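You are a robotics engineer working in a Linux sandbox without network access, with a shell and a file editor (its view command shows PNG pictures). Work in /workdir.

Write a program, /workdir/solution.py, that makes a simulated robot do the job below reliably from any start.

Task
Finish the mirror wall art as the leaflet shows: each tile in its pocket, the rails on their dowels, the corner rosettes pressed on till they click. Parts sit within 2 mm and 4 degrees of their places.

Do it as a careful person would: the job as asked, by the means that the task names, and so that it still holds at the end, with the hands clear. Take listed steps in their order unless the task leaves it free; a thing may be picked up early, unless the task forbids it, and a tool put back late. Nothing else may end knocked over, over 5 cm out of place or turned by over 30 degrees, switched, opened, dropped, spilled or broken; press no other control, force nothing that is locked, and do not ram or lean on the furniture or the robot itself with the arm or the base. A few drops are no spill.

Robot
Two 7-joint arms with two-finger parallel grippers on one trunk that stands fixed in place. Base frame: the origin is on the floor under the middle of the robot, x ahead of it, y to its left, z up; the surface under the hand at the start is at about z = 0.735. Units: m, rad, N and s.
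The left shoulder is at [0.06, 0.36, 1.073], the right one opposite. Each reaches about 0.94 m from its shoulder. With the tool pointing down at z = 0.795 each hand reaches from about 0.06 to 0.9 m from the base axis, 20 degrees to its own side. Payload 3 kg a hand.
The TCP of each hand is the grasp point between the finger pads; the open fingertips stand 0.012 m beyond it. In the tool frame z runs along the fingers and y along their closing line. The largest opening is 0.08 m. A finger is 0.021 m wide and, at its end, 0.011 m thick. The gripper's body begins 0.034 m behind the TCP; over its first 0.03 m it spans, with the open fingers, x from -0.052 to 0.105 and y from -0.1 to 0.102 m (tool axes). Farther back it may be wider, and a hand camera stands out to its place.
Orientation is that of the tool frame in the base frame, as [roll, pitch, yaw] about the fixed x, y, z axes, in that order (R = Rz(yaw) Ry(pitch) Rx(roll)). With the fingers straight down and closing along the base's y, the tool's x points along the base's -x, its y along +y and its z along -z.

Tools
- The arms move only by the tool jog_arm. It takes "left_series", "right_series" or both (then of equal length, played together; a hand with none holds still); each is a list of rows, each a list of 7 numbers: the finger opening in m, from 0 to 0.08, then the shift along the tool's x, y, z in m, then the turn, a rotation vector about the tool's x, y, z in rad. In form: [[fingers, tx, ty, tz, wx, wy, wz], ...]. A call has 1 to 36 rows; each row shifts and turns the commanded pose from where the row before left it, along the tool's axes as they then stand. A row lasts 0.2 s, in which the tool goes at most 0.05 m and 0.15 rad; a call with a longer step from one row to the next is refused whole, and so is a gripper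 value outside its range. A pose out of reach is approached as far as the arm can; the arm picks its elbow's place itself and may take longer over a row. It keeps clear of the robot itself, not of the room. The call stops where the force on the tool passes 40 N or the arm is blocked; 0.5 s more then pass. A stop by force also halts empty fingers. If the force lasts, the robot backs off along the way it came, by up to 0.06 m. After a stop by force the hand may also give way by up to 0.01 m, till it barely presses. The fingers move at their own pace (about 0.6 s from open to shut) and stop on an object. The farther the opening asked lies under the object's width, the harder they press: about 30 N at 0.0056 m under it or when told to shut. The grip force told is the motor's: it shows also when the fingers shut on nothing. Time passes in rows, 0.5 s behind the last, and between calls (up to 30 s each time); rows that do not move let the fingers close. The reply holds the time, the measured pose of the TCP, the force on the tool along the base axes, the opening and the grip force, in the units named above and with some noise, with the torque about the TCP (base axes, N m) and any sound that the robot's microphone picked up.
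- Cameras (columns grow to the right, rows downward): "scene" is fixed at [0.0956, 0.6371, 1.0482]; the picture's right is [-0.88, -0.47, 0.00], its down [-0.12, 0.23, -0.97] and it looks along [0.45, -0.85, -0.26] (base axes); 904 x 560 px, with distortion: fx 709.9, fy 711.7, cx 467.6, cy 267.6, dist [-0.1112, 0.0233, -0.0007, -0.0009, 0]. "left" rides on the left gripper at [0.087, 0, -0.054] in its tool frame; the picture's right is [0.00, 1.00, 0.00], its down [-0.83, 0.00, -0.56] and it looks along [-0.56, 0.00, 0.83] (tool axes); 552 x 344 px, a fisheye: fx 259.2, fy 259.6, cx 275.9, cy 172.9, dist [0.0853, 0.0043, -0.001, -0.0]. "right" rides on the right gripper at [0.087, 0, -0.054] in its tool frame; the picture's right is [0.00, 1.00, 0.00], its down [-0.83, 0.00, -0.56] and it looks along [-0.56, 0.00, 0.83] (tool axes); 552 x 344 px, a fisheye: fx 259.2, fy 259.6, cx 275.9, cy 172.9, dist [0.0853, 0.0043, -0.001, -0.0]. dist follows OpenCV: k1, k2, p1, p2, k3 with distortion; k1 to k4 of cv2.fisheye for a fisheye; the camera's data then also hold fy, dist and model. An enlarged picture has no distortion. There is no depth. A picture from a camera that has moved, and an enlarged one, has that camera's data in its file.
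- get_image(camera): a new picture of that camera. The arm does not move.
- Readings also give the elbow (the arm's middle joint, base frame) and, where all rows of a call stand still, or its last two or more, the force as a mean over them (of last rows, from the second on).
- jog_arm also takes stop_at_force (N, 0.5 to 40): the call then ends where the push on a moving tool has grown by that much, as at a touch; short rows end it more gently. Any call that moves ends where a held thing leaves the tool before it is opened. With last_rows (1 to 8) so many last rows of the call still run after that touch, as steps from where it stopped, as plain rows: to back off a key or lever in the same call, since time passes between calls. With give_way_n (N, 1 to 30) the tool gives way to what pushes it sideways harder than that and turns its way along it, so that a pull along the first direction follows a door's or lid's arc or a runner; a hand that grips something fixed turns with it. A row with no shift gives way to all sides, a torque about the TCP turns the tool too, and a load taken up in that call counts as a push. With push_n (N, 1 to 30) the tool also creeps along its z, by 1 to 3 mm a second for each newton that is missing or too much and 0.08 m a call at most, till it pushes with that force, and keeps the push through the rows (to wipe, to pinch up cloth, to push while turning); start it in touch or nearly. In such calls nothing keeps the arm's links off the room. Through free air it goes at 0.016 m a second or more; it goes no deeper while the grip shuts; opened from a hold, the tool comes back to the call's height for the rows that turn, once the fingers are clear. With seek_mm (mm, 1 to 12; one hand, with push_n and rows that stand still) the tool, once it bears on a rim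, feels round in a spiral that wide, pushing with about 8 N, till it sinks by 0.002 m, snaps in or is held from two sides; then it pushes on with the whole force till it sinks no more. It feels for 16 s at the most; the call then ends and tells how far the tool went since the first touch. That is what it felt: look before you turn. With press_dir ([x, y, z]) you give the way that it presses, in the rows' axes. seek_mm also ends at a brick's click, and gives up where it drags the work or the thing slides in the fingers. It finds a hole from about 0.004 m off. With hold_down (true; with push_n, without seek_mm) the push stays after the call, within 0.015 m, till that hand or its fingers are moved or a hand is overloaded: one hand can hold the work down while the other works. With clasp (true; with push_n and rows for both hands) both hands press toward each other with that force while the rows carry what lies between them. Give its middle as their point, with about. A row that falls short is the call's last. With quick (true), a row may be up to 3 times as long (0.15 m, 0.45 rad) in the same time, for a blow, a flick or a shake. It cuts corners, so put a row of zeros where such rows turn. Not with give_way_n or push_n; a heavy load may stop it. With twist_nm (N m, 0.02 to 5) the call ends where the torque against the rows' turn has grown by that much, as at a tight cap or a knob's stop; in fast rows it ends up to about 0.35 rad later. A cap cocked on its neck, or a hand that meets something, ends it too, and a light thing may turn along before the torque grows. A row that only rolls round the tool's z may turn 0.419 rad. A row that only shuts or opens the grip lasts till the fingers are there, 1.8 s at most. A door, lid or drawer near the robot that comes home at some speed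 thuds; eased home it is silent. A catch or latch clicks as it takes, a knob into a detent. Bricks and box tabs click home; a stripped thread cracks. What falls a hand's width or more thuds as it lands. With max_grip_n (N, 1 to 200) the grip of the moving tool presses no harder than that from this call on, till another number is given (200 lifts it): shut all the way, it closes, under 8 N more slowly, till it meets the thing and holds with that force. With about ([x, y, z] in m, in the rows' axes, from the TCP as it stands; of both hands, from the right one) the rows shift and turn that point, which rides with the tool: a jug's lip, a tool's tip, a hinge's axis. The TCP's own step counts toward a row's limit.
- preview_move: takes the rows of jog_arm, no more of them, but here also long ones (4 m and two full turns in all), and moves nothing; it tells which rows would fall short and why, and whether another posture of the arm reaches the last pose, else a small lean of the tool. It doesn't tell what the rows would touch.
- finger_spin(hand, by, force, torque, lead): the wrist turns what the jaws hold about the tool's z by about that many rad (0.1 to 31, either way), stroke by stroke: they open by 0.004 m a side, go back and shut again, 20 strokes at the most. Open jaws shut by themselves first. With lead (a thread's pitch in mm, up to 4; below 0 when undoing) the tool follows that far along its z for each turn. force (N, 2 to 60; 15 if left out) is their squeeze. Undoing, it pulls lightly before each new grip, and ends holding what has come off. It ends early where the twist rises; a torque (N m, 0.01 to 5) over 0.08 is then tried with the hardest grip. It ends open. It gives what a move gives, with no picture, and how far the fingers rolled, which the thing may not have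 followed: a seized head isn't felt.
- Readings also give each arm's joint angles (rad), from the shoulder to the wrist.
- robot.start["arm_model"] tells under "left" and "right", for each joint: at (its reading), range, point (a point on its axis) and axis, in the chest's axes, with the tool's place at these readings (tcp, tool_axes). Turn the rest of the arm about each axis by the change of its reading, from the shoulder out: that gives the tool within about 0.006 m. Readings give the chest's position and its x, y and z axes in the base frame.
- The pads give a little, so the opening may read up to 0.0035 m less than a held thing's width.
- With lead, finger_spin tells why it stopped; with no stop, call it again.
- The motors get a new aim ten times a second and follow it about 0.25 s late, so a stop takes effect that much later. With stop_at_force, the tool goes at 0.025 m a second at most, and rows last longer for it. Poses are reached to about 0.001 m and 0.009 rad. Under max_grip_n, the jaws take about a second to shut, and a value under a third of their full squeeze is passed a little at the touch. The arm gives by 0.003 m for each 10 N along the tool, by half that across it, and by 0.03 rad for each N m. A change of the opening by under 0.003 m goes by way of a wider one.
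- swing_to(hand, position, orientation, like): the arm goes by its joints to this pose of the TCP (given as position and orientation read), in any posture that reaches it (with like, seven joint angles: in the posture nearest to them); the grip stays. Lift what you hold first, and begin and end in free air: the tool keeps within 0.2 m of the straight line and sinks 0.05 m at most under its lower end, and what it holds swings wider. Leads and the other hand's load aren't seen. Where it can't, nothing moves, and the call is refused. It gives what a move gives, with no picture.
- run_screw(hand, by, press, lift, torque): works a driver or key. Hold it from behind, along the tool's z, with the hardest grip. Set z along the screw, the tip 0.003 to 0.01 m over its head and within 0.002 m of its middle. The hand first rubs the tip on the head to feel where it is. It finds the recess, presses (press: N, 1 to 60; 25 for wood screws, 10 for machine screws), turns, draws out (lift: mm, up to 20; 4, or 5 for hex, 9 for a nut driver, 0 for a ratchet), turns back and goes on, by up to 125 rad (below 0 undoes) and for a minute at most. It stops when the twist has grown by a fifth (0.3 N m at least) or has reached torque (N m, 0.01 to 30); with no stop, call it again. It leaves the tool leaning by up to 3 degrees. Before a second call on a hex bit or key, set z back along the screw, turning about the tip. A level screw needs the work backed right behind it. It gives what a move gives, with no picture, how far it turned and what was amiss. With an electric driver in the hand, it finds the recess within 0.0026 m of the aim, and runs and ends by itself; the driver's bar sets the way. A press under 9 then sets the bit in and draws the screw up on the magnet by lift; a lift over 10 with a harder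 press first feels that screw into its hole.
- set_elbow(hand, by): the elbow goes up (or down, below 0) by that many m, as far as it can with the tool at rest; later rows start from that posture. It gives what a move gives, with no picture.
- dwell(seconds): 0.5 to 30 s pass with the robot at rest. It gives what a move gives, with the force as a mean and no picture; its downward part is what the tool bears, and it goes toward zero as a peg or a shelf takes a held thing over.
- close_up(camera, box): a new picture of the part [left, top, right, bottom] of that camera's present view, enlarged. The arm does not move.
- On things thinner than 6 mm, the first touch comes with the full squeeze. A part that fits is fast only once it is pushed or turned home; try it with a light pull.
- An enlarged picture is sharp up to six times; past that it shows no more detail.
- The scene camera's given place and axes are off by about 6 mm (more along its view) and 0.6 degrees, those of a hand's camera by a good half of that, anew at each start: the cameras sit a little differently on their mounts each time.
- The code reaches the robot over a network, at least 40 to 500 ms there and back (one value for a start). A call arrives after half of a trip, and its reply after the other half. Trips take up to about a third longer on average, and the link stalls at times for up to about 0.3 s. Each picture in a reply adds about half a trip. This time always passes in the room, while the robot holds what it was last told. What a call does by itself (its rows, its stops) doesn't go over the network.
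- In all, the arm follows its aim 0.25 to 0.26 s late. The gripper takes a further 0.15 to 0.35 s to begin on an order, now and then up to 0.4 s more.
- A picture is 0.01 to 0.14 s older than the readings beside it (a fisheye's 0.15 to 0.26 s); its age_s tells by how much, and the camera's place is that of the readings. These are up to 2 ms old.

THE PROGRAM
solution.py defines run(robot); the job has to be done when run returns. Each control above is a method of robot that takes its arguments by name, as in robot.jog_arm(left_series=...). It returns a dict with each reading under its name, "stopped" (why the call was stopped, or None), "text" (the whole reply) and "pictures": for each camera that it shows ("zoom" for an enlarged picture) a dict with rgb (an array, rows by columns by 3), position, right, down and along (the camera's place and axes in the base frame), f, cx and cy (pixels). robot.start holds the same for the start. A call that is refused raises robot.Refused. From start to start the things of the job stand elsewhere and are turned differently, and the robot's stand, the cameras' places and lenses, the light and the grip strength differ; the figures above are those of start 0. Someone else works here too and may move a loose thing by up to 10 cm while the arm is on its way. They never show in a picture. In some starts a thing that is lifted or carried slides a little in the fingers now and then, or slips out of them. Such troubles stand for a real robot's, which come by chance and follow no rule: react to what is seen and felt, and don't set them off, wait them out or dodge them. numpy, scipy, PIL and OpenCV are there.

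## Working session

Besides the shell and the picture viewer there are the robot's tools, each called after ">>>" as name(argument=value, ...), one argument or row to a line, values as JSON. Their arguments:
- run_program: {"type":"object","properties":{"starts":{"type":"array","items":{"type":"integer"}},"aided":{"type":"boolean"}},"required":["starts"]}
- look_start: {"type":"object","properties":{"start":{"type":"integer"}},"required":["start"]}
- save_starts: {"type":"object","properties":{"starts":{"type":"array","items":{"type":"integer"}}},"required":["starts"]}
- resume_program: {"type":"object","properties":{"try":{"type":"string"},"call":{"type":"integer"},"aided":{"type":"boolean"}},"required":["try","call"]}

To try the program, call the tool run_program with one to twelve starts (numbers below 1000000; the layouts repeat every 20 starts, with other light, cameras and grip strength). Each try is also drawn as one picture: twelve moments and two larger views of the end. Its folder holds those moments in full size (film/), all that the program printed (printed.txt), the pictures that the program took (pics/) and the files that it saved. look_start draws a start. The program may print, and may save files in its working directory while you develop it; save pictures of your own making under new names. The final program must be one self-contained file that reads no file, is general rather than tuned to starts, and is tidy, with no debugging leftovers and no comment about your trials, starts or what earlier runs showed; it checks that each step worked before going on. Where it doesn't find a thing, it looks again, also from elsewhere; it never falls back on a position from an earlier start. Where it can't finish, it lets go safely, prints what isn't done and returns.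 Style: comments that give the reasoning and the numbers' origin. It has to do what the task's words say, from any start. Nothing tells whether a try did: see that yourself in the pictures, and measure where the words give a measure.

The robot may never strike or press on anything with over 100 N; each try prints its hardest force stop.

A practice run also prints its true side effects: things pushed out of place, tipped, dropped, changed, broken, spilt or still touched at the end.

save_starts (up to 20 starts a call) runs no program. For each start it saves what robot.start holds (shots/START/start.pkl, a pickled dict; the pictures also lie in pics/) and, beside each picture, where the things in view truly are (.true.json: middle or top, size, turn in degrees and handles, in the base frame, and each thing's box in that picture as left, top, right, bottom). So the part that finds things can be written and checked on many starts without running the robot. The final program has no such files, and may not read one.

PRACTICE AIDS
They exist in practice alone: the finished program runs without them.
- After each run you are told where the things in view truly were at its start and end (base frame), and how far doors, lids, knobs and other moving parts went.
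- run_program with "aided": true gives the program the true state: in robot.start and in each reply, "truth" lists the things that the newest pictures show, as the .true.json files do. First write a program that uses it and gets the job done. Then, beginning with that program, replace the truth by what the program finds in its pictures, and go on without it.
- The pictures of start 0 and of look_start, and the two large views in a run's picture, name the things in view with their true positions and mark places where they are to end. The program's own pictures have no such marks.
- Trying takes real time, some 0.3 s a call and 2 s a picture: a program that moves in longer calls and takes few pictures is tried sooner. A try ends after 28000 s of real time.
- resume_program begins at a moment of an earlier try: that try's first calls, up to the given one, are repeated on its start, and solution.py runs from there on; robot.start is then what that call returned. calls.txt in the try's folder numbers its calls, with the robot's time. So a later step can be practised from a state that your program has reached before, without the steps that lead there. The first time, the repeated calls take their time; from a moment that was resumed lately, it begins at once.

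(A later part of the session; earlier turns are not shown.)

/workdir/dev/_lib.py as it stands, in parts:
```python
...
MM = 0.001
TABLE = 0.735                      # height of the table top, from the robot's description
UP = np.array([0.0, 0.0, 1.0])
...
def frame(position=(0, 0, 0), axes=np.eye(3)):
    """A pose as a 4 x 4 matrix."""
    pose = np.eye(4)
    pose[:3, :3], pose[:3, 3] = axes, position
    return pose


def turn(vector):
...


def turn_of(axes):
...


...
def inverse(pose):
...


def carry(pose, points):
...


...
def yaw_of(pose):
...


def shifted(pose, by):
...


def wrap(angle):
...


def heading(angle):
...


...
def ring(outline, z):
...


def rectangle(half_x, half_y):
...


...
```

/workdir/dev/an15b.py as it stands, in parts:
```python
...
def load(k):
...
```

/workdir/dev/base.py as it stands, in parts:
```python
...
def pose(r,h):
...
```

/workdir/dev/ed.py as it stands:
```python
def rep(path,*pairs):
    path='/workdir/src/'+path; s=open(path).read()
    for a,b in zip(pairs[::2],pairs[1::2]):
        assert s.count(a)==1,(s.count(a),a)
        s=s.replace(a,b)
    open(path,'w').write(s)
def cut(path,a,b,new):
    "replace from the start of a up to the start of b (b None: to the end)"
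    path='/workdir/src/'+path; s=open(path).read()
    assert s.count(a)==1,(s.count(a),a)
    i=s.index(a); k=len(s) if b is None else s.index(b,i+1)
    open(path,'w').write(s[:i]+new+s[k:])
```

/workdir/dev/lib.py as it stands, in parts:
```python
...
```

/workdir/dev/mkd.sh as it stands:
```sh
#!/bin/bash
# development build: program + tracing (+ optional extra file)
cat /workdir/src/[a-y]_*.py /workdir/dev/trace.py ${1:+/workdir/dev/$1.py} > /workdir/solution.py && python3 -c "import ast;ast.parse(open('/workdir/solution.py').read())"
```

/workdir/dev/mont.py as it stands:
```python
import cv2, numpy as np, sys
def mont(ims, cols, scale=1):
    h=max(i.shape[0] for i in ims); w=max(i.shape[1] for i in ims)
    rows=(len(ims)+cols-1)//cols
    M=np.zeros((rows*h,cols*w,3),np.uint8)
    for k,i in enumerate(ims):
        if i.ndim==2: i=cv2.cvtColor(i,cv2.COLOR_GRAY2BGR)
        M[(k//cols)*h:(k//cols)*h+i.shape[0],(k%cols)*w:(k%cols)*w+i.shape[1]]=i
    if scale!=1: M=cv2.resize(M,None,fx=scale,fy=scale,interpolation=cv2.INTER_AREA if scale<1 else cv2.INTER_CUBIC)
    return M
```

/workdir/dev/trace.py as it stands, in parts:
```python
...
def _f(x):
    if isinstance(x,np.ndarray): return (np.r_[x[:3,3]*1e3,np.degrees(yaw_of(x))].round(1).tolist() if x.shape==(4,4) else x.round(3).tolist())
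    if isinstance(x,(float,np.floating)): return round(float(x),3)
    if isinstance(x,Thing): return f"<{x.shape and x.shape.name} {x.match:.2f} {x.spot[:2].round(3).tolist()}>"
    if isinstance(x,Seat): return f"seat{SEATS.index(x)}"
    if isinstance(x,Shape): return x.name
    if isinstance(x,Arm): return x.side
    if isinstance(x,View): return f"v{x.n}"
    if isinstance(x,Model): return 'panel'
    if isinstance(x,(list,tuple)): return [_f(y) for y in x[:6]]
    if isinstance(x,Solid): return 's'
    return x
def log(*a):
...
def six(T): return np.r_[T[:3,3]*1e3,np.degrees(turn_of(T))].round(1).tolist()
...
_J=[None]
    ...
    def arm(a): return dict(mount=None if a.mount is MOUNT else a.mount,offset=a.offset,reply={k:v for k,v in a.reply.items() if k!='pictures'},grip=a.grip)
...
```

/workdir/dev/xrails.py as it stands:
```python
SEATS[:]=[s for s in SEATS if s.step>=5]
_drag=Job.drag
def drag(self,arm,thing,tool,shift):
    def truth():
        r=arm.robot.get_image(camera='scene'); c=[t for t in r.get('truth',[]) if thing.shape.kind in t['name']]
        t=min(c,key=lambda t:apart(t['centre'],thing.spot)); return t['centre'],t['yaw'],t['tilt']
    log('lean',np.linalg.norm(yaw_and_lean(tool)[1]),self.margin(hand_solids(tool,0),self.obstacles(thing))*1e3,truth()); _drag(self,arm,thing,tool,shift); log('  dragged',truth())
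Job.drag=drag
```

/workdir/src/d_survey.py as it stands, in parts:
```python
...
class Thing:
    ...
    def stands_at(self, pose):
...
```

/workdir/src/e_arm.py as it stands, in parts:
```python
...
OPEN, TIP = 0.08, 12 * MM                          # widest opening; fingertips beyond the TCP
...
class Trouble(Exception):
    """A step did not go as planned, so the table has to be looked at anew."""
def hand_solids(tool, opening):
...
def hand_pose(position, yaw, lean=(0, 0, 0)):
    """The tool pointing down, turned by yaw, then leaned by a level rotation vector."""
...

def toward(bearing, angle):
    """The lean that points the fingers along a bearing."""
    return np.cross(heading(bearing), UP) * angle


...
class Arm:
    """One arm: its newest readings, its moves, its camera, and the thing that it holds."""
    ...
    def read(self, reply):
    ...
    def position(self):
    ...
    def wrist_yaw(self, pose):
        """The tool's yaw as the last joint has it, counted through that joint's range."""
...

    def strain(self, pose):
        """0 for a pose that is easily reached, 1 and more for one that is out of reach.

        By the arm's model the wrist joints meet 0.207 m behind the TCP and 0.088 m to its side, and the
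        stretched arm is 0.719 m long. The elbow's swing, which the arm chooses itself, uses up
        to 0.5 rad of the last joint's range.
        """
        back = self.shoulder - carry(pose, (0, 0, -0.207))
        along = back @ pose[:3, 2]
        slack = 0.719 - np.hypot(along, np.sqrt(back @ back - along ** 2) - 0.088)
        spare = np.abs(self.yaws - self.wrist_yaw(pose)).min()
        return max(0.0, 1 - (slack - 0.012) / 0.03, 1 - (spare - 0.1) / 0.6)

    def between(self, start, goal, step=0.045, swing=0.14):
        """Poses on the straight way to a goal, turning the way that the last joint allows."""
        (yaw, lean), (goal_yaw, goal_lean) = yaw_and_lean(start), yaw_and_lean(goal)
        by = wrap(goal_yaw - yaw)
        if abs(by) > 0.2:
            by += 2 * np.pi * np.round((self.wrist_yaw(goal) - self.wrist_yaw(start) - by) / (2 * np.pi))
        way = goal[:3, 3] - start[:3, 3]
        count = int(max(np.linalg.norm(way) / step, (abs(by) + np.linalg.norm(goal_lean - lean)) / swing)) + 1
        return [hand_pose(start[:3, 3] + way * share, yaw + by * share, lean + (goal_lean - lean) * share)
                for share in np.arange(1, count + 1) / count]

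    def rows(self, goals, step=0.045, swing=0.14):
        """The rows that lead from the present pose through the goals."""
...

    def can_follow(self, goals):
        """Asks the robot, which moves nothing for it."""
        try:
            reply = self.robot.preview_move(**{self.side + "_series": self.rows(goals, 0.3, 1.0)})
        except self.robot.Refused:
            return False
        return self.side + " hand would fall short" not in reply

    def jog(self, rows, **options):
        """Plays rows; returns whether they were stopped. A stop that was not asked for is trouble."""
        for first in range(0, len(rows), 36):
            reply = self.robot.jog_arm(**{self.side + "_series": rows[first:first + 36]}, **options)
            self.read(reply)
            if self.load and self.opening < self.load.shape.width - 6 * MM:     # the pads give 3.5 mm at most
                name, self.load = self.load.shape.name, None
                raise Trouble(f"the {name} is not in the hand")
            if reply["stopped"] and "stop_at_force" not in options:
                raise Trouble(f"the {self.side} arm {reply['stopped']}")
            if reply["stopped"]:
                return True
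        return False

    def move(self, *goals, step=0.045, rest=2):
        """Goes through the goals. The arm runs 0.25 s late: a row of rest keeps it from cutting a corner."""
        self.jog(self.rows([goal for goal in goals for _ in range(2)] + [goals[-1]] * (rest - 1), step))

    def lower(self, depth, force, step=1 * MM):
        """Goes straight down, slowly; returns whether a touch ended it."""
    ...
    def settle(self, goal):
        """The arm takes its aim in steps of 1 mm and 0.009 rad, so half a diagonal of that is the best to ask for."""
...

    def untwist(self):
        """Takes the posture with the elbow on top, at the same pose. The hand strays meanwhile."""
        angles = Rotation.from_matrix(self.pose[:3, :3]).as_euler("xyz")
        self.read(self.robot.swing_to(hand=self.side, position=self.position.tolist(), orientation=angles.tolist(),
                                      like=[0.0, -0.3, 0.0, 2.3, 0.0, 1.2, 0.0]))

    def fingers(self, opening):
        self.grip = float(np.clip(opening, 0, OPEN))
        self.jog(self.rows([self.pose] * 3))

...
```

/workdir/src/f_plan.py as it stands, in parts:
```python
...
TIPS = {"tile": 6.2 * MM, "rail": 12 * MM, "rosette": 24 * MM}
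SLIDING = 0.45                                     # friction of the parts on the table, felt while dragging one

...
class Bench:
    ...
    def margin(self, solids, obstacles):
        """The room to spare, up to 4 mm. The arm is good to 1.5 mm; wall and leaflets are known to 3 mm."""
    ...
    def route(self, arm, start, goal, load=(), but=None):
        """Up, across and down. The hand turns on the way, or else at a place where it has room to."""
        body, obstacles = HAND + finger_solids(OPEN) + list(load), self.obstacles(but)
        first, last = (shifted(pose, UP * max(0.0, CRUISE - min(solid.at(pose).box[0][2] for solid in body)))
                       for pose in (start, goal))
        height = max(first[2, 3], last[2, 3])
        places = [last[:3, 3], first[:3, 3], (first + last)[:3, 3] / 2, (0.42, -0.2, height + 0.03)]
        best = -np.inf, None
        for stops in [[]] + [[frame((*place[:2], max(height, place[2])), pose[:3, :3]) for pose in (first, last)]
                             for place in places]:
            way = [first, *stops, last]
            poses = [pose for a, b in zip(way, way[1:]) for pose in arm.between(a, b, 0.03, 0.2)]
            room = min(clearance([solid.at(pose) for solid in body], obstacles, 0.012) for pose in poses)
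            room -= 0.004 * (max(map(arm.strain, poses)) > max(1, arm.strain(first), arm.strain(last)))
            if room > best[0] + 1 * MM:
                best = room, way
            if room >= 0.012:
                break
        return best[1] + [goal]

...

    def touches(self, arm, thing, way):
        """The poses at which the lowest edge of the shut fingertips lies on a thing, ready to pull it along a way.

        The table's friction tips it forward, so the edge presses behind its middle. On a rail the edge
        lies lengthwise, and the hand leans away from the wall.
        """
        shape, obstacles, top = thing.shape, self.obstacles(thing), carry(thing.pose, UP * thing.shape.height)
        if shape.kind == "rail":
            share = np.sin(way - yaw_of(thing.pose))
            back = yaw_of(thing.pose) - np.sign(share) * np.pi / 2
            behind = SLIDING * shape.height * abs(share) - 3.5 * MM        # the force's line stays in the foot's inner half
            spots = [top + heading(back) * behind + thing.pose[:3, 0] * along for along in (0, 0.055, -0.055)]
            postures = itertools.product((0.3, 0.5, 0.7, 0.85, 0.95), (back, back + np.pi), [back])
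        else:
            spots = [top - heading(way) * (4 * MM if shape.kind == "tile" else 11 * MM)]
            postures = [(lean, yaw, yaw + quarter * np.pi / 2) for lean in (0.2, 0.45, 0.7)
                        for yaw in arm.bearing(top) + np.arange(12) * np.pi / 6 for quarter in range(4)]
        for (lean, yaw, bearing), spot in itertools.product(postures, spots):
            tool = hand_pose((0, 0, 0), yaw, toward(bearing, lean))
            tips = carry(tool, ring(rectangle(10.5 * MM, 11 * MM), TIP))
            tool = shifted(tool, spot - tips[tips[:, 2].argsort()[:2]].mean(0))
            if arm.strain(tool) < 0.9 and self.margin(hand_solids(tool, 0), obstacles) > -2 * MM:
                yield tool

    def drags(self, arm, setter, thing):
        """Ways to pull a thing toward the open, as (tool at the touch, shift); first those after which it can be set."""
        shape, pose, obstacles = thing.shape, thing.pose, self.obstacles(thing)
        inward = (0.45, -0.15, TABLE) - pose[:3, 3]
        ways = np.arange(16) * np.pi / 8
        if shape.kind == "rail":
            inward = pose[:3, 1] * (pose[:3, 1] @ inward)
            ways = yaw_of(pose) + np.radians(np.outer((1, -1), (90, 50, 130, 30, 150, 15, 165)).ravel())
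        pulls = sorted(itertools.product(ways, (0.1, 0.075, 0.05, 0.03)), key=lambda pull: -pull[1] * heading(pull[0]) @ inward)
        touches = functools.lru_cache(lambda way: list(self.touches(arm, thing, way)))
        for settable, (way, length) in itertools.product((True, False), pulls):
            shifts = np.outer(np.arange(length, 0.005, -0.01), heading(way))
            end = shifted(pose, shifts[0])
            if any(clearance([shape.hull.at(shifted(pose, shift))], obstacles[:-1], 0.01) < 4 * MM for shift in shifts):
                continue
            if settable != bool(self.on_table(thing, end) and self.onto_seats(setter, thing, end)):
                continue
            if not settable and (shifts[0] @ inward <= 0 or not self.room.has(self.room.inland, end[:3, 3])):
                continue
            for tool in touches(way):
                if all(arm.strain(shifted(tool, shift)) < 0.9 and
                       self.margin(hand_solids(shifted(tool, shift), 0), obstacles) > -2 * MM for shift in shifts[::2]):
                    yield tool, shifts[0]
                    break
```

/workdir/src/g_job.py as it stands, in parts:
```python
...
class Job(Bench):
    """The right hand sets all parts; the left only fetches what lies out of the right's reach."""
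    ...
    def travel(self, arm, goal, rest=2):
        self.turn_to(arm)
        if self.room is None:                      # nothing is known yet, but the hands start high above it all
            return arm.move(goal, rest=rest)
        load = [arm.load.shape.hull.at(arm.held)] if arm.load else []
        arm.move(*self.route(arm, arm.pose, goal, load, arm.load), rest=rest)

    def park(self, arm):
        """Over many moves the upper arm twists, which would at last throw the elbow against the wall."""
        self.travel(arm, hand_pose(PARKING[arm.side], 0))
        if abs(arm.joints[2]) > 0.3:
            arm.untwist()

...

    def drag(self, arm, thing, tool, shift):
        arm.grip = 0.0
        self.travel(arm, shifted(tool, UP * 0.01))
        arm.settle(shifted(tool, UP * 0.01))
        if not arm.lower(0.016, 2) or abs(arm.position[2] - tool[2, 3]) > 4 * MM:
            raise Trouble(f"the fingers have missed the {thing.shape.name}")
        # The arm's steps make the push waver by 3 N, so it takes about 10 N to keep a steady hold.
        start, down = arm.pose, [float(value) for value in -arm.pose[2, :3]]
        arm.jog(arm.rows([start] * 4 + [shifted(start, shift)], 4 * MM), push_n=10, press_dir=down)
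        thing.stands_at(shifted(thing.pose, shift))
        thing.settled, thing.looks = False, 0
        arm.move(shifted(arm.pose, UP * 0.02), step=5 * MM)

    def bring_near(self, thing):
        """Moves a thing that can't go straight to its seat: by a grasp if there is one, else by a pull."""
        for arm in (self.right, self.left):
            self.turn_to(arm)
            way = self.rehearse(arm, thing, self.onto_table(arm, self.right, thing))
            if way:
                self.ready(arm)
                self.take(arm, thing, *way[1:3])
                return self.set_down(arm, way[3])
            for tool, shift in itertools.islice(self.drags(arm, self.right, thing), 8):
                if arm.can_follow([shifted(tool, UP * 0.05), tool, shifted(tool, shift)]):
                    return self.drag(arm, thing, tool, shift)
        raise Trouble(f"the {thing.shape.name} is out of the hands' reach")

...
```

```bash
cd /workdir; grep -v "fit v.* panel" runs/019_start22/log.txt | cut -c1-190 | head -60; echo; grep -v "fit v.* panel" runs/019_start24/log.txt | cut -c1-190 | head -70
```

```text
0s c0 survey
48s c24  mount [-0.9, 0.8, -3.8, 0.1, -0.1, 0.0]
48s c24  room 0.36 -0.638 3 [520.4, -245.8, 735.0, -91.1] <rosette 0.16 [0.387, 0.152]> <rosette 0.12 [0.525, 0.158]> <long rail 0.84 [0.563, -0.473]> <rosette 0.09 [0.408, 0.06]> <rosette 0
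48s c24 state 0
62s c26  inspect v12 <long rail 1.05 [0.532, -0.424]> True [532.2, -424.2, 735.0, -179.6] [[0.92, 'short rail']]
62s c27 take right <long rail 1.05 [0.532, -0.424]> [0.0, 0.0, 24.0, -0.0] 0.024
67s c29     fit v13 long rail 0.915 [-0.0, 0.1, 0.0, -0.0, 0.0, 0.0]
71s c31     lower 22.0 6 -> False 20.2 [-0.4, 0.3, -0.2]
76s c35   held [0.6, 0.0, 23.4] 0.017 40.2
76s c35 insert seat1 [424.4, -243.9, 744.0, -91.1]
78s c36    STOP stopped in row 7 (right hand): the held thing left the tool; the commanded pose is now the measured one [508.5, -384.9, 818.0, -160.3] 0.0
78s c36 TROUBLE the long rail is not in the hand
82s c38 survey
110s c52  room 0.36 -0.636 3 [520.3, -245.7, 735.0, -91.1] <rosette 0.19 [0.524, 0.159]> <rosette 0.28 [0.389, 0.153]> <rosette 0.24 [0.416, 0.233]> <rosette 0.06 [0.477, 0.069]> <rosette 0.
110s c52 state 0
120s c54  inspect v21 <long rail 0.94 [0.53, -0.426]> True [530.0, -425.8, 734.9, -170.5] [[0.82, 'short rail']]
120s c55 take right <long rail 0.94 [0.53, -0.426]> [-24.0, 0.0, 24.0, -0.0] 0.024
126s c57     fit v22 long rail 0.888 [0.0, 0.0, 0.0, -0.0, -0.0, -0.0]
131s c60     lower 22.0 6 -> False 21.9 [0.7, 0.3, -0.1]
132s c61   held [23.6, -0.0, 24.3] 0.017 39.6
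132s c61 insert seat1 [424.3, -243.8, 744.0, -91.1]
137s c63     fit v23 long rail 0.783 [0.0, -0.2, 0.0, 0.0, -0.0, 0.0]
143s c66     lower 12.0 4 -> True 11.2 [0.6, 0.4, -0.1]
143s c66   push True [-0.2, 0.7, 0.3, -0.1, -0.0, 0.2]
151s c70     fit v24 long rail 0.862 [-0.2, 0.4, -0.0, -0.0, -0.0, 0.1]
151s c70   check seat1 True
151s c70 state 1
155s c72  inspect v25 <long rail 1.05 [0.567, -0.474]> True [566.8, -473.7, 735.0, 175.7] [[0.92, 'short rail']]
155s c73 take right <long rail 1.05 [0.567, -0.474]> [0.0, 0.0, 24.0, -0.0] 0.03
159s c75     fit v26 long rail 0.911 [0.0, 0.1, 0.0, -0.0, 0.0, -0.0]
165s c78     lower 22.0 6 -> False 21.9 [0.8, 0.8, 0.6]
167s c80   held [-0.3, 0.0, 24.1] 0.017 40.1
167s c80 insert seat0 [616.0, -247.7, 744.0, -91.1]
172s c82     fit v27 long rail 0.828 [-0.0, 0.2, 0.0, -0.0, -0.0, 0.1]
182s c88     lower 11.9 4 -> False 11.4 [0.6, -0.3, 1.5]
182s c88   push True [0.2, 0.2, -0.0, 0.3, -0.1, -0.2]
190s c92     fit v28 long rail 0.773 [0.5, 0.6, 0.0, -0.0, -0.0, -0.2]
190s c92   check seat0 True
190s c92 state 2
194s c94  inspect v29 <short rail 0.89 [0.546, -0.556]> True [546.1, -555.6, 735.1, 179.6] []
194s c94 bring_near <short rail 0.89 [0.546, -0.556]>
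194s c95 lean 0.3 4.0 [[0.546, -0.556, 0.746], 0.0, 0]
194s c95 drag right <short rail 0.89 [0.546, -0.556]> [546.0, -568.5, 771.7, 89.6] [0.001, 0.1, 0.0]
205s c98     lower 16.0 2 -> False 14.9 [-0.1, -0.7, 0.1]
205s c98 TROUBLE the fingers have missed the short rail
209s c100 survey
239s c114  room 0.362 -0.638 4 [520.9, -245.8, 735.0, -91.1] <rosette 0.16 [0.528, 0.154]> <rosette 0.08 [0.389, 0.149]> <rosette 0.07 [0.408, 0.057]> <rosette 0.13 [0.479, 0.065]> <rosette 
239s c114 state 2
249s c116  inspect v37 <short rail 0.89 [0.546, -0.552]> True [546.0, -551.7, 735.1, 180.0] []
249s c116 bring_near <short rail 0.89 [0.546, -0.552]>
249s c117 lean 0.3 4.0 [[0.546, -0.552, 0.746], 0.0, 0]
249s c117 drag right <short rail 0.89 [0.546, -0.552]> [546.0, -564.6, 771.7, 90.0] [0.0, 0.1, 0.0]
260s c120     lower 16.0 2 -> False 15.3 [-0.1, -1.2, 0.8]
260s c120 TROUBLE the fingers have missed the short rail
264s c122 survey
293s c136  room 0.362 -0.638 3 [521.0, -245.7, 735.0, -91.1] <rosette 0.26 [0.39, 0.155]> <rosette 0.26 [0.526, 0.158]> <rosette 0.21 [0.414, 0.234]> <rosette 0.05 [0.475, 0.062]> <rosette 0
293s c136 state 2
305s c138  inspect v45 <short rail 0.90 [0.546, -0.55]> True [545.9, -550.4, 735.1, 179.9] []
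305s c138 bring_near <short rail 0.90 [0.546, -0.55]>
305s c139 lean 0.3 4.0 [[0.546, -0.55, 0.746], 0.0, 0]

0s c0 survey
52s c23  mount [-1.2, -4.1, -2.7, 0.0, 0.1, 0.3]
52s c23  room 0.21 -0.638 4 [354.8, -243.1, 735.0, -86.8] <rosette 0.06 [0.507, 0.155]> <rosette 0.72 [0.519, -0.191]> <long rail 0.89 [0.361, -0.437]> <rosette 0.12 [0.347, 0.185]> <rosette
52s c23 state 0
65s c25  inspect v12 <long rail 0.91 [0.361, -0.435]> True [360.7, -434.9, 734.7, -176.7] [[0.78, 'short rail']]
65s c26    cannot follow right [0.0, 0.0, 0.0, 0.0, 0.0] [0.3, 0.3, 0.3, 1.12, 1.12]
65s c27 take right <long rail 0.91 [0.361, -0.435]> [0.0, 0.0, 24.0, -0.0] 0.03
71s c29     fit v13 long rail 0.83 [-0.0, -0.5, 0.0, -0.0, -0.0, -0.0]
80s c34     lower 22.0 6 -> False 22.1 [-0.5, -1.1, 0.6]
83s c36   held [0.0, 0.0, 23.3] 0.017 40.7
83s c36 insert seat0 [450.6, -237.7, 744.0, -86.8]
88s c38     fit v14 long rail 0.803 [-0.0, 0.3, 0.0, -0.0, -0.0, 0.0]
96s c42     lower 12.3 4 -> False 11.2 [0.4, 0.0, 0.1]
96s c42   push True [0.7, -0.5, 0.6, -0.3, 0.0, -0.2]
105s c46     fit v15 long rail 0.732 [0.5, 0.1, 0.0, -0.0, -0.0, -0.2]
105s c46   check seat0 True
105s c46 state 1
109s c48  inspect v16 <long rail 0.83 [0.422, -0.508]> True [422.0, -508.4, 734.8, 178.7] [[0.71, 'short rail']]
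109s c49    cannot follow right [0.0, 0.0, 0.0, 0.0, 0.0] [0.37, 0.37, 0.37, 1.12, 1.12]
109s c50    cannot follow right [0.0, 0.0, 0.0, 0.0, 0.0] [0.36, 0.36, 0.36, 1.07, 1.07]
109s c51    cannot follow right [0.0, 0.0, 0.0, 0.0, 0.0] [0.38, 0.38, 0.38, 1.16, 1.16]
109s c52    cannot follow right [0.0, 0.0, 0.0, 0.0, 0.0] [0.35, 0.35, 0.35, 1.03, 1.03]
109s c53    cannot follow right [0.0, 0.0, 0.0, 0.0, 0.0] [0.39, 0.39, 0.39, 1.21, 1.21]
109s c53 bring_near <long rail 0.83 [0.422, -0.508]>
109s c54 take right <long rail 0.83 [0.422, -0.508]> [0.0, 0.0, 15.0, -0.0] 0.03
117s c56     fit v17 long rail 0.827 [-0.0, -0.2, 0.0, 0.0, -0.0, -0.0]
122s c58     lower 22.0 6 -> False 21.1 [-0.1, 0.6, -0.3]
125s c60   held [1.0, 0.0, 15.2] 0.018 41.0
125s c60 set_down right [422.0, -508.4, 735.0, 178.7]
128s c62     fit v18 long rail 0.762 [-0.0, 0.2, 0.0, -0.0, -0.0, 0.2]
134s c64     lower 14.0 4 -> True 8.3 [0.0, -0.9, 0.4]
137s c66 state 1
140s c68  inspect v19 <long rail 0.82 [0.422, -0.511]> True [421.7, -511.1, 734.9, 178.9] [[0.7, 'short rail']]
140s c69    cannot follow right [0.0, 0.0, 0.0, 0.0, 0.0] [0.38, 0.38, 0.38, 1.12, 1.12]
140s c70    cannot follow right [0.0, 0.0, 0.0, 0.0, 0.0] [0.37, 0.37, 0.37, 1.07, 1.07]
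140s c71    cannot follow right [0.0, 0.0, 0.0, 0.0, 0.0] [0.39, 0.39, 0.39, 1.16, 1.16]
140s c72    cannot follow right [0.0, 0.0, 0.0, 0.0, 0.0] [0.4, 0.4, 0.4, 1.21, 1.21]
140s c73    cannot follow right [0.0, 0.0, 0.0, 0.0, 0.0] [0.36, 0.36, 0.36, 1.03, 1.03]
140s c73 bring_near <long rail 0.82 [0.422, -0.511]>
140s c74 take right <long rail 0.82 [0.422, -0.511]> [0.0, 0.0, 15.0, -0.0] 0.03
148s c76     fit v20 long rail 0.829 [0.0, 0.0, 0.0, -0.0, -0.0, -0.0]
154s c79     lower 22.0 6 -> False 22.2 [0.7, 0.7, -0.6]
157s c81   held [0.0, 0.0, 15.4] 0.017 40.6
157s c81 set_down right [421.7, -511.1, 735.0, 178.9]
160s c83     fit v21 long rail 0.823 [-0.0, 0.1, 0.0, -0.0, -0.0, 0.1]
167s c85     lower 14.0 4 -> True 10.3 [-1.3, -0.3, -0.2]
170s c87 state 1
174s c89  inspect v22 <long rail 0.84 [0.422, -0.512]> True [421.6, -511.5, 734.9, 178.5] [[0.71, 'short rail']]
174s c90    cannot follow right [0.0, 0.0, 0.0, 0.0, 0.0] [0.37, 0.37, 0.37, 1.12, 1.12]
174s c91    cannot follow right [0.0, 0.0, 0.0, 0.0, 0.0] [0.39, 0.39, 0.39, 1.21, 1.21]
174s c92    cannot follow right [0.0, 0.0, 0.0, 0.0, 0.0] [0.38, 0.38, 0.38, 1.16, 1.16]
174s c93    cannot follow right [0.0, 0.0, 0.0, 0.0, 0.0] [0.36, 0.36, 0.36, 1.07, 1.07]
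174s c94    cannot follow right [0.0, 0.0, 0.0, 0.0, 0.0] [0.35, 0.35, 0.35, 1.03, 1.03]
174s c94 bring_near <long rail 0.84 [0.422, -0.512]>
174s c95 take right <long rail 0.84 [0.422, -0.512]> [0.0, 0.0, 15.0, -0.0] 0.03
181s c97     fit v23 long rail 0.847 [0.0, -0.5, 0.0, 0.0, -0.0, 0.0]
188s c101     lower 22.0 6 -> False 20.0 [0.1, 0.2, 0.3]
193s c104   held [0.3, 0.0, 15.3] 0.018 41.2
193s c104 set_down right [421.6, -511.5, 735.0, 178.5]
196s c106     fit v24 long rail 0.834 [-0.0, 0.2, 0.0, -0.0, 0.0, 0.2]
202s c108     lower 14.0 4 -> True 9.0 [0.6, 0.0, -1.0]
205s c110 state 1
209s c112  inspect v25 <long rail 0.84 [0.424, -0.512]> True [424.0, -511.9, 734.7, 178.4] [[0.71, 'short rail']]
209s c113    cannot follow right [0.0, 0.0, 0.0, 0.0, 0.0] [0.37, 0.37, 0.37, 1.12, 1.12]
209s c114    cannot follow right [0.0, 0.0, 0.0, 0.0, 0.0] [0.39, 0.39, 0.39, 1.21, 1.21]
209s c115    cannot follow right [0.0, 0.0, 0.0, 0.0, 0.0] [0.38, 0.38, 0.38, 1.16, 1.16]
209s c116    cannot follow right [0.0, 0.0, 0.0, 0.0, 0.0] [0.36, 0.36, 0.36, 1.07, 1.07]
209s c117    cannot follow right [0.0, 0.0, 0.0, 0.0, 0.0] [0.35, 0.35, 0.35, 1.03, 1.03]
209s c117 bring_near <long rail 0.84 [0.424, -0.512]>
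209s c118 take right <long rail 0.84 [0.424, -0.512]> [12.0, 0.0, 15.0, -0.0] 0.03
```

```bash
cd /workdir
python3 - <<'E'
import json,glob,numpy as np
for s in range(20):
    t=json.load(open(glob.glob(f'/workdir/shots/{s}/pics/*scene*.true.json')[0]))['things']
    p=[x for x in t if 'panel' in x['name']][0]; c=np.array(p['centre'][:2]); y=np.radians(p['yaw'])
    R=np.array([[np.cos(y),-np.sin(y)],[np.sin(y),np.cos(y)]])
    d=lambda q:min(np.linalg.norm(c+R@(np.array(q)*k)-[.06,-.36]) for k in ([1,1],[1,-1],[-1,1],[-1,-1]))
    print(s,c,p['yaw'],'long',round(d((0,.096)),3),'short',round(d((.136,0)),3),'ros',round(d((.136,.096)),3),'tile',round(d((.079,.027)),3),'loose',round(min(np.linalg.norm(np.array(x['centre'][:2])-[.06,-.36]) for x in t[1:]),3))
E
cat > dev/xprev.py <<'E'
def run(robot):
    j=Job(robot); _J[0]=j; arm=j.right
    j.park(j.left); j.working=arm
    arm.move(hand_pose((0.42,-0.35,0.83),0))
    for x,y,z in ((0.259,-0.248,0.768),(0.25,-0.38,0.78)):
        for yaw in (90,-90,0,180):
            g=hand_pose((x,y,z),np.radians(yaw))
            r=robot.preview_move(right_series=arm.rows([shifted(g,UP*.04),g],0.3,1.0))
            log(x,y,yaw,r['text'][:600])
E
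dev/mkd.sh xprev
```

```text
0 [ 0.496 -0.216] 87.0 long 0.371 short 0.429 ros 0.333 tile 0.41 loose 0.417
1 [ 0.415 -0.267] -93.0 long 0.277 short 0.351 ros 0.255 tile 0.324 loose 0.377
2 [ 0.52  -0.246] -91.0 long 0.382 short 0.458 ros 0.362 tile 0.433 loose 0.476
3 [ 0.528 -0.231] 86.0 long 0.396 short 0.459 ros 0.363 tile 0.439 loose 0.451
4 [ 0.355 -0.243] -87.0 long 0.228 short 0.303 ros 0.208 tile 0.275 loose 0.31
5 [ 0.525 -0.23 ] -90.0 long 0.391 short 0.465 ros 0.369 tile 0.441 loose 0.376
6 [ 0.34 -0.18] -91.0 long 0.259 short 0.281 ros 0.187 tile 0.271 loose 0.352
7 [ 0.425 -0.227] -84.0 long 0.296 short 0.379 ros 0.284 tile 0.35 loose 0.349
8 [ 0.555 -0.289] -88.0 long 0.405 short 0.504 ros 0.41 tile 0.471 loose 0.577
9 [ 0.436 -0.238] -90.0 long 0.305 short 0.376 ros 0.28 tile 0.352 loose 0.36
10 [ 0.563 -0.287] -89.0 long 0.413 short 0.509 ros 0.414 tile 0.477 loose 0.505
11 [ 0.362 -0.19 ] -88.0 long 0.265 short 0.309 ros 0.213 tile 0.292 loose 0.282
12 [ 0.345 -0.18 ] -88.0 long 0.259 short 0.293 ros 0.198 tile 0.279 loose 0.273
13 [ 0.351 -0.175] -90.0 long 0.269 short 0.295 ros 0.201 tile 0.284 loose 0.301
14 [ 0.375 -0.18 ] -90.0 long 0.283 short 0.318 ros 0.223 tile 0.305 loose 0.183
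15 [ 0.411 -0.207] -91.0 long 0.298 short 0.349 ros 0.253 tile 0.331 loose 0.389
16 [ 0.466 -0.294] -92.0 long 0.318 short 0.407 ros 0.312 tile 0.376 loose 0.292
17 [ 0.401 -0.202] -87.0 long 0.289 short 0.349 ros 0.253 tile 0.328 loose 0.372
18 [ 0.349 -0.23 ] -91.0 long 0.234 short 0.287 ros 0.191 tile 0.266 loose 0.319
19 [ 0.493 -0.231] -87.0 long 0.359 short 0.44 ros 0.344 tile 0.413 loose 0.451
```

>>> run_program(
  starts=[24],
  aided=true,
)

```text
start 24: the program ran to its end; ended at 10 s after 10 calls; force stops 0; side effects: none; picture: runs/020_start24/film.png
truly, at the start (base frame, m): painted art panel middle [0.355, -0.243, 0.745], turned -87.0 degrees; gold mirror tile middle [0.607, 0.153, 0.742], turned 65.0 degrees; black mirror tile middle [0.513, -0.06, 0.742], turned -76.0 degrees; silver mirror tile middle [0.479, 0.216, 0.742], turned -27.0 degrees; silver mirror tile middle [0.29, 0.064, 0.742], turned 80.0 degrees; gold mirror tile middle [0.285, -0.013, 0.742], turned -89.0 degrees; silver mirror tile middle [0.417, 0.018, 0.742], turned -55.0 degrees; black mirror tile middle [0.347, 0.188, 0.742], turned -111.0 degrees; black mirror tile middle [0.505, 0.152, 0.742], turned 35.0 degrees; silver mirror tile middle [0.429, 0.164, 0.742], turned -9.0 degrees; gold mirror tile middle [0.349, -0.006, 0.742], turned -88.0 degrees; long frame rail middle [0.361, -0.434, 0.746], turned 3.0 degrees; long frame rail middle [0.422, -0.508, 0.746], turned -1.0 degrees; short frame rail middle [0.312, -0.623, 0.746], turned 3.0 degrees; short frame rail middle [0.428, -0.563, 0.746], turned 5.0 degrees; corner rosette middle [0.578, -0.104, 0.754], turned -129.0 degrees
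truly, at the end (base frame, m): painted art panel middle [0.355, -0.243, 0.745], turned -87.0 degrees; gold mirror tile middle [0.607, 0.153, 0.742], turned 65.0 degrees; black mirror tile middle [0.513, -0.06, 0.742], turned -76.0 degrees; silver mirror tile middle [0.479, 0.216, 0.742], turned -27.0 degrees; silver mirror tile middle [0.29, 0.064, 0.742], turned 80.0 degrees; gold mirror tile middle [0.285, -0.013, 0.742], turned -89.0 degrees; silver mirror tile middle [0.417, 0.018, 0.742], turned -55.0 degrees; black mirror tile middle [0.347, 0.188, 0.742], turned -111.0 degrees; black mirror tile middle [0.505, 0.152, 0.742], turned 35.0 degrees; silver mirror tile middle [0.429, 0.164, 0.742], turned -9.0 degrees; gold mirror tile middle [0.349, -0.006, 0.742], turned -88.0 degrees; long frame rail middle [0.361, -0.434, 0.746], turned 3.0 degrees; long frame rail middle [0.422, -0.508, 0.746], turned -1.0 degrees; short frame rail middle [0.312, -0.623, 0.746], turned 3.0 degrees; short frame rail middle [0.428, -0.563, 0.746], turned 5.0 degrees; corner rosette middle [0.578, -0.104, 0.754], turned -129.0 degrees
```

```bash
cd /workdir; cat runs/020_start24/log.txt
```

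```text
6s c2 0.259 -0.248 90 right hand would fall short: row 2 (row 2: joint 4 at its end (1 is at the shoulder); short by 0.031 m and 0.244 rad; another posture of the arm reaches the last pose)
6s c2 0.259 -0.248 -90 right hand would fall short: row 2 (row 2: joint 4 at its end (1 is at the shoulder); short by 0.031 m and 0.262 rad; another posture of the arm reaches the last pose)
6s c2 0.259 -0.248 0 right hand would fall short: row 1 (row 1: joint 4 at its end (1 is at the shoulder); short by 0.031 m and 0.0 rad; another posture of the arm reaches the last pose)
6s c2 0.259 -0.248 180 right hand would fall short: row 4 (row 4: joint 4 at its end (1 is at the shoulder); short by 0.032 m and 0.506 rad; another posture of the arm reaches the last pose)
6s c2 0.25 -0.38 90 right hand would fall short: row 2, 3 (row 2: joint 4 at its end (1 is at the shoulder); short by 0.062 m and 0.559 rad; no clear posture reaches the last pose from here; it does with the tool turned by [0.0, 0.262, 0.0] rad about the base axes)
6s c2 0.25 -0.38 -90 right hand would fall short: row 2, 3 (row 2: joint 4 at its end (1 is at the shoulder); short by 0.062 m and 0.559 rad; no clear posture reaches the last pose from here; it does with the tool turned by [0.0, 0.262, 0.0] rad about the base axes)
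6s c2 0.25 -0.38 0 right hand would fall short: row 1, 2 (row 1: joint 4 at its end (1 is at the shoulder); short by 0.064 m and 0.0 rad; no clear posture reaches the last pose from here; it does with the tool turned by [-0.192, 0.192, 0.0] rad about the base axes)
6s c2 0.25 -0.38 180 right hand would fall short: row 3, 4, 5 (row 3: joint 4 at its end (1 is at the shoulder); short by 0.02 m and 0.332 rad; another posture of the arm reaches the last pose)
```

```bash
cd /workdir/dev; cat > kin.py <<'E'
from lib import *
S=pickle.load(open('../shots/2/start.pkl','rb')); M=S['arm_model']['right']
P=np.array(M['point'])+S['chest position']; A=np.array(M['axis']); A/=np.linalg.norm(A,axis=1)[:,None]; Q0=np.array(M['at']); RG=np.array(M['range'])
T0=frame(np.array(M['tcp'])+S['chest position'],turn(turn_of(np.array(M['tool_axes']).T)))
def fk(q):
    T=np.eye(4); pts=[]
    for p,a,d in zip(P,A,q-Q0):
        pts.append(carry(T,p)); R=turn(a*d); T=T@frame(p-R@p,R)
    return T@T0,np.array(pts)
def ik(goal,q7,q):
    def err(x):
        T,_=fk(np.r_[x,q7]); return np.r_[T[:3,3]-goal[:3,3],.3*turn_of(inverse(goal)@T)]
    r=least_squares(err,q[:6].clip(RG[:6,0]+.01,RG[:6,1]-.01),bounds=(RG[:6,0],RG[:6,1])); return np.r_[r.x,q7],np.linalg.norm(r.fun)
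def swivel(pts):
    s,e,w=pts[0],pts[3],pts[4]; n=(w-s)/np.linalg.norm(w-s); side=np.cross(UP,n); side/=np.linalg.norm(side); return np.arctan2((e-s)@side,(e-s)@np.cross(n,side))
if __name__=='__main__':
  for name,p,yaw in (('tile',(0.32,-0.31,0.77),101),('rail',(0.259,-0.248,0.79),90),('ros',(0.243,-0.315,0.805),0),('ros',(0.243,-0.315,0.805),180),('ros.25',(0.312,-0.398,0.805),0)):
    print(name,p,yaw); g=hand_pose(p,np.radians(yaw)); b=np.arctan2(p[1]+.36,p[0]-.06)
    for d in np.arange(-2,2.1,.4):
        q7=wrap(b-np.radians(yaw)+d+.785)-.785; out=[]
        for seed in ([b,.3,0,2.8,d,.3],[b+1,.6,-1,2.8,d,.3],[b-1,.6,1,2.8,d,.3],[b,-.3,0,2.8,d,.9]):
            q,e=ik(g,q7,np.array(seed))
            if e<5e-4:
                pts=fk(q)[1]; s=f"sw {swivel(pts):.1f} E {pts[3].round(2)} q4-7 {q[3:].round(1)}"
                if s not in out: out.append(s)
        if out: print('  d',round(d,1),' | '.join(out))
E
python3 kin.py
```

```text
tile (0.32, -0.31, 0.77) 101
  d -1.6 sw -0.3 E [ 0.25 -0.36  1.34] q4-7 [ 2.8  1.8 -0.3 -3.2]
  d -0.8 sw -0.1 E [ 0.2  -0.32  1.36] q4-7 [ 3.   1.1 -0.1 -2.4]
  d 0.8 sw 0.1 E [ 0.21 -0.35  1.36] q4-7 [ 3.  -1.1 -0.1 -0.8]
  d 1.6 sw 0.3 E [ 0.23 -0.29  1.34] q4-7 [ 2.8 -1.8 -0.3  0. ]
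rail (0.259, -0.248, 0.79) 90
  d -1.6 sw -0.3 E [ 0.2  -0.31  1.36] q4-7 [ 2.9  1.9 -0.3 -2.7]
  d 1.6 sw 0.3 E [ 0.17 -0.26  1.36] q4-7 [ 2.9 -1.9 -0.3  0.5]
ros (0.243, -0.315, 0.805) 0
  d -1.6 sw -0.2 E [ 0.17 -0.36  1.38] q4-7 [ 3.   2.  -0.2 -1.4]
  d 1.6 sw 0.2 E [ 0.16 -0.31  1.38] q4-7 [ 3.  -2.  -0.2  1.8]
ros (0.243, -0.315, 0.805) 180
  d -1.6 sw -0.2 E [ 0.17 -0.36  1.38] q4-7 [ 3.   2.  -0.2  1.8]
  d 1.6 sw 0.2 E [ 0.16 -0.31  1.38] q4-7 [ 3.  -2.  -0.2 -1.3]
ros.25 (0.312, -0.398, 0.805) 0
  d -0.8 sw 0.2 E [ 0.13 -0.28  1.38] q4-7 [ 3.   1.2  0.2 -0.9]
  d 0.8 sw -0.2 E [ 0.11 -0.46  1.38] q4-7 [ 3.  -1.2  0.2  0.7]
```

```bash
cd /workdir/dev; python3 - <<'E'
from ed import *
cut('e_arm.py','    def strain(self','    def between(','''    def stretch(self, pose, aside=0.0):
        """The distance from the shoulder to the point where the wrist's joints meet.

        By the arm's model that point is 0.207 m behind the TCP and 0.088 m to its side: toward the
        shoulder, or turned aside from there. The arm spans 0.213 m when folded and 0.719 m when stretched.
        """
        back = self.shoulder - carry(pose, (0, 0, -0.207))
        along = back @ pose[:3, 2]
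        across = np.sqrt(back @ back - along ** 2)
        return np.linalg.norm([along, across - 0.088 * np.cos(aside), 0.088 * np.sin(aside)])

    def cramped(self, pose):
        """Whether a pose, or the way down to it, is so near the shoulder that the wrist has to turn aside."""
        return self.stretch(raised(pose)) < 0.215

    def strain(self, pose):
        """0 for a pose that is easily reached, 1 and more for one that is out of reach.

        The elbow's swing, which the arm chooses itself, uses up to 0.5 rad of the last joint's range.
        """
        spare = np.abs(self.yaws - self.wrist_yaw(pose)).min()
        near = 0.6 + (self.stretch(raised(pose), 1.9) < 0.215) if self.cramped(pose) else 0.0
        return max(near, 1 - (0.707 - self.stretch(pose)) / 0.03, 1 - (spare - 0.1) / 0.6)

    def roomy(self, pose):
        """The pose high above this one and far enough from the shoulder for a straight wrist."""
        place = self.shoulder + 0.35 * heading(self.bearing(pose[:3, 3]))
        return raised(frame((*place[:2], pose[2, 3]), pose[:3, :3]))

''')
cut('e_arm.py','    def can_follow(','    def jog(','''    def can_follow(self, goals):
        """Asks the robot, which moves nothing for it. Cramped poses are swung to, so any posture will do there."""
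        def shortfall(way):
            reply = self.robot.preview_move(**{self.side + "_series": self.rows(way, 0.3, 1.0)})
            return reply.get(self.side + " hand would fall short", "")

        try:
            if shortfall([self.roomy(goal) if self.cramped(goal) else goal for goal in goals]):
                return False
            return all(not text or "another posture" in text for text in
                       (shortfall([goal]) for goal in goals if self.cramped(goal) and goal[2, 3] < TABLE + 0.05))
        except self.robot.Refused:
            return False

''')
cut('e_arm.py','    def untwist(','    def fingers(','''    def swing(self, goal):
        """Goes by the joints into the posture with the elbow on top. The hand strays by a few cm on the way."""
        last, bearing = -self.wrist_yaw(goal), self.bearing(goal[:3, 3])
        like = [bearing, 0.0, 0.0, 2.5, 0.0, 0.7, last]
        if self.cramped(goal):                     # solved on the arm's model; the last joint turns toward its middle
            side = np.sign(-self.yaws.mean() - last)
            like = [bearing + 0.4 * side, 0.35, -0.4 * side, 2.9, -1.9 * side, -0.25, last + 1.6 * side]
        angles = Rotation.from_matrix(goal[:3, :3]).as_euler("xyz")
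        try:
            self.heed(self.robot.swing_to(hand=self.side, position=goal[:3, 3].tolist(), orientation=angles.tolist(),
                                          like=[float(angle) for angle in like]))
        except self.robot.Refused:
            raise Trouble(f"the {self.side} arm finds no posture") from None

''')
cut('e_arm.py','    def jog(','    def move(','''    def heed(self, reply, may_stop=False):
        """Takes in a move's reply; returns whether it was stopped. A stop that was not asked for is trouble."""
        self.read(reply)
        if self.load and self.opening < self.load.shape.width - 6 * MM:         # the pads give 3.5 mm at most
            name, self.load = self.load.shape.name, None
            raise Trouble(f"the {name} has slipped out of the hand")
        if reply["stopped"] and not may_stop:
            raise Trouble(f"the {self.side} arm {reply['stopped']}")
        return bool(reply["stopped"])

    def jog(self, rows, **options):
        """Plays rows, 36 to a call; returns whether a touch has stopped them."""
        return any(self.heed(self.robot.jog_arm(**{self.side + "_series": rows[first:first + 36]}, **options),
                             "stop_at_force" in options) for first in range(0, len(rows), 36))

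''')
rep('e_arm.py','''def toward(bearing''','''def raised(pose):
    """Swings begin and end no lower than this: 6 cm under the hand's load are then free."""
    return shifted(pose, UP * max(0.0, TABLE + 0.125 - pose[2, 3]))


def toward(bearing''')
rep('f_plan.py','''room -= 0.004 * (max(map(arm.strain, poses)) > max(1, arm.strain(first), arm.strain(last)))''',
'''room -= 0.004 * (any(map(arm.cramped, poses)) or
                             max(map(arm.strain, poses)) > max(1, arm.strain(first), arm.strain(last)))''')
cut('f_plan.py','    def touches(','    def drags(','''    def touches(self, arm, thing, way):
        """The ways to set the fingertips' lowest edge to a thing for a pull, as (tool, opening).

        Shut fingers press on the top, behind its middle, since the table's friction tips it forward.
        A rail is too narrow for that: it is pulled slantwise, or else open fingers hook behind it.
        """
        shape, obstacles, opening = thing.shape, self.obstacles(thing), 0.0
        top = carry(thing.pose, UP * shape.height)
        if shape.kind == "rail":
            share = np.sin(way - yaw_of(thing.pose))
            back = yaw_of(thing.pose) - np.sign(share) * np.pi / 2
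            behind = SLIDING * shape.height * abs(share) - 4.5 * MM        # the force's line stays well within the foot
            spots = [top + heading(back) * behind + thing.pose[:3, 0] * along for along in (0, 0.055, -0.055)]
            if abs(share) > 0.9:
                spots, opening = [top + heading(back) * 12 * MM - UP * 7 * MM], 0.03
            postures = itertools.product((0.3, 0.5, 0.7, 0.85, 0.95), (back, back + np.pi), [back])
        else:
            spots = [top - heading(way) * (4 * MM if shape.kind == "tile" else 7 * MM)]
            postures = [(lean, yaw, yaw + quarter * np.pi / 2) for lean in (0.2, 0.45, 0.7)
                        for yaw in arm.bearing(top) + np.arange(12) * np.pi / 6 for quarter in range(4)]
        for (lean, yaw, bearing), spot in itertools.product(postures, spots):
            tool = hand_pose((0, 0, 0), yaw, toward(bearing, lean))
            tips = carry(tool, ring(rectangle(10.5 * MM, 11 * MM), TIP))
            tool = shifted(tool, spot - tips[tips[:, 2].argsort()[:2]].mean(0))
            if arm.strain(tool) < 0.9 and self.margin(hand_solids(tool, opening), obstacles) > -2 * MM:
                yield tool, opening

''')
rep('f_plan.py','(90, 50, 130, 30, 150, 15, 165)','(90, 30, 150, 15, 165)','SLIDING = 0.45 ','SLIDING = 0.55 ','''            for tool in touches(way):
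''','''            for tool, opening in touches(way):
''','hand_solids(shifted(tool, shift), 0), obstacles) > -2 * MM for shift in shifts[::2]):\n                    yield tool, shifts[0]','hand_solids(shifted(tool, shift), opening), obstacles) > -2 * MM\n                       for shift in shifts[::2]):\n                    yield tool, opening, shifts[0]','as (tool at the touch, shift)','as (tool, opening, shift)')
cut('g_job.py','    def drag(self','    def bring_near(','''    def drag(self, arm, thing, tool, opening, shift):
        arm.grip = opening
        self.travel(arm, shifted(tool, UP * 0.015))
        arm.settle(shifted(tool, UP * 0.015))
        if opening:
            arm.lower(0.015, 3)
            arm.jog(arm.rows([shifted(arm.pose, shift)], 4 * MM), stop_at_force=6)
            arm.move(shifted(arm.pose, -0.05 * shift), step=4 * MM, rest=1)       # off the rail, not to lift its edge
        elif arm.lower(0.02, 2) and abs(arm.position[2] - tool[2, 3]) < 4 * MM:
            # The arm's steps make the push waver by 3 N, so it takes about 10 N to keep a steady hold.
            start, down = arm.pose, [float(value) for value in -arm.pose[2, :3]]
            arm.jog(arm.rows([start] * 4 + [shifted(start, shift)], 4 * MM), push_n=10, press_dir=down)
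        else:
            raise Trouble(f"the fingers have missed the {thing.shape.name}")
        thing.stands_at(shifted(thing.pose, shift))
        thing.settled, thing.looks = False, 0
        arm.move(shifted(arm.pose, UP * 0.02), step=5 * MM)

''')
rep('g_job.py','for tool, shift in itertools.islice(self.drags','for tool, opening, shift in itertools.islice(self.drags','self.drag(arm, thing, tool, shift)','self.drag(arm, thing, tool, opening, shift)',
'''        arm.move(*self.route(arm, arm.pose, goal, load, arm.load), rest=rest)
''','''        if arm.cramped(arm.pose) or (abs(arm.joints[4]) > 1.3 and arm.stretch(arm.pose) < 0.26):
            arm.move(raised(arm.pose), rest=1)
            arm.swing(arm.roomy(arm.pose))
        if arm.cramped(goal):
            arm.move(*self.route(arm, arm.pose, arm.roomy(goal), load, arm.load), rest=1)
            arm.swing(raised(goal))
            return arm.move(goal, rest=rest)
        arm.move(*self.route(arm, arm.pose, goal, load, arm.load), rest=rest)
''','arm.untwist()','arm.swing(arm.pose)')
E
sed -i 's/def drag(self,arm,thing,tool,shift)/def drag(self,arm,thing,tool,opening,shift)/; s/_drag(self,arm,thing,tool,shift)/_drag(self,arm,thing,tool,opening,shift)/; s/hand_solids(tool,0)/hand_solids(tool,opening)/' xrails.py
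cat >> trace.py <<'E'
_sw=Arm.swing
def swing(self,goal):
    q=self.joints; _sw(self,goal); log('   swing',goal,np.round(q,1).tolist(),'->',np.round(self.joints,1).tolist(),six(inverse(goal)@self.pose))
Arm.swing=swing
E
sed -i 's/return \[_f(y) for y in x\[:6\]\]/return [_f(y) for y in x[:7]]/' trace.py; ./mkd.sh xrails
```

```text
(no output)
```

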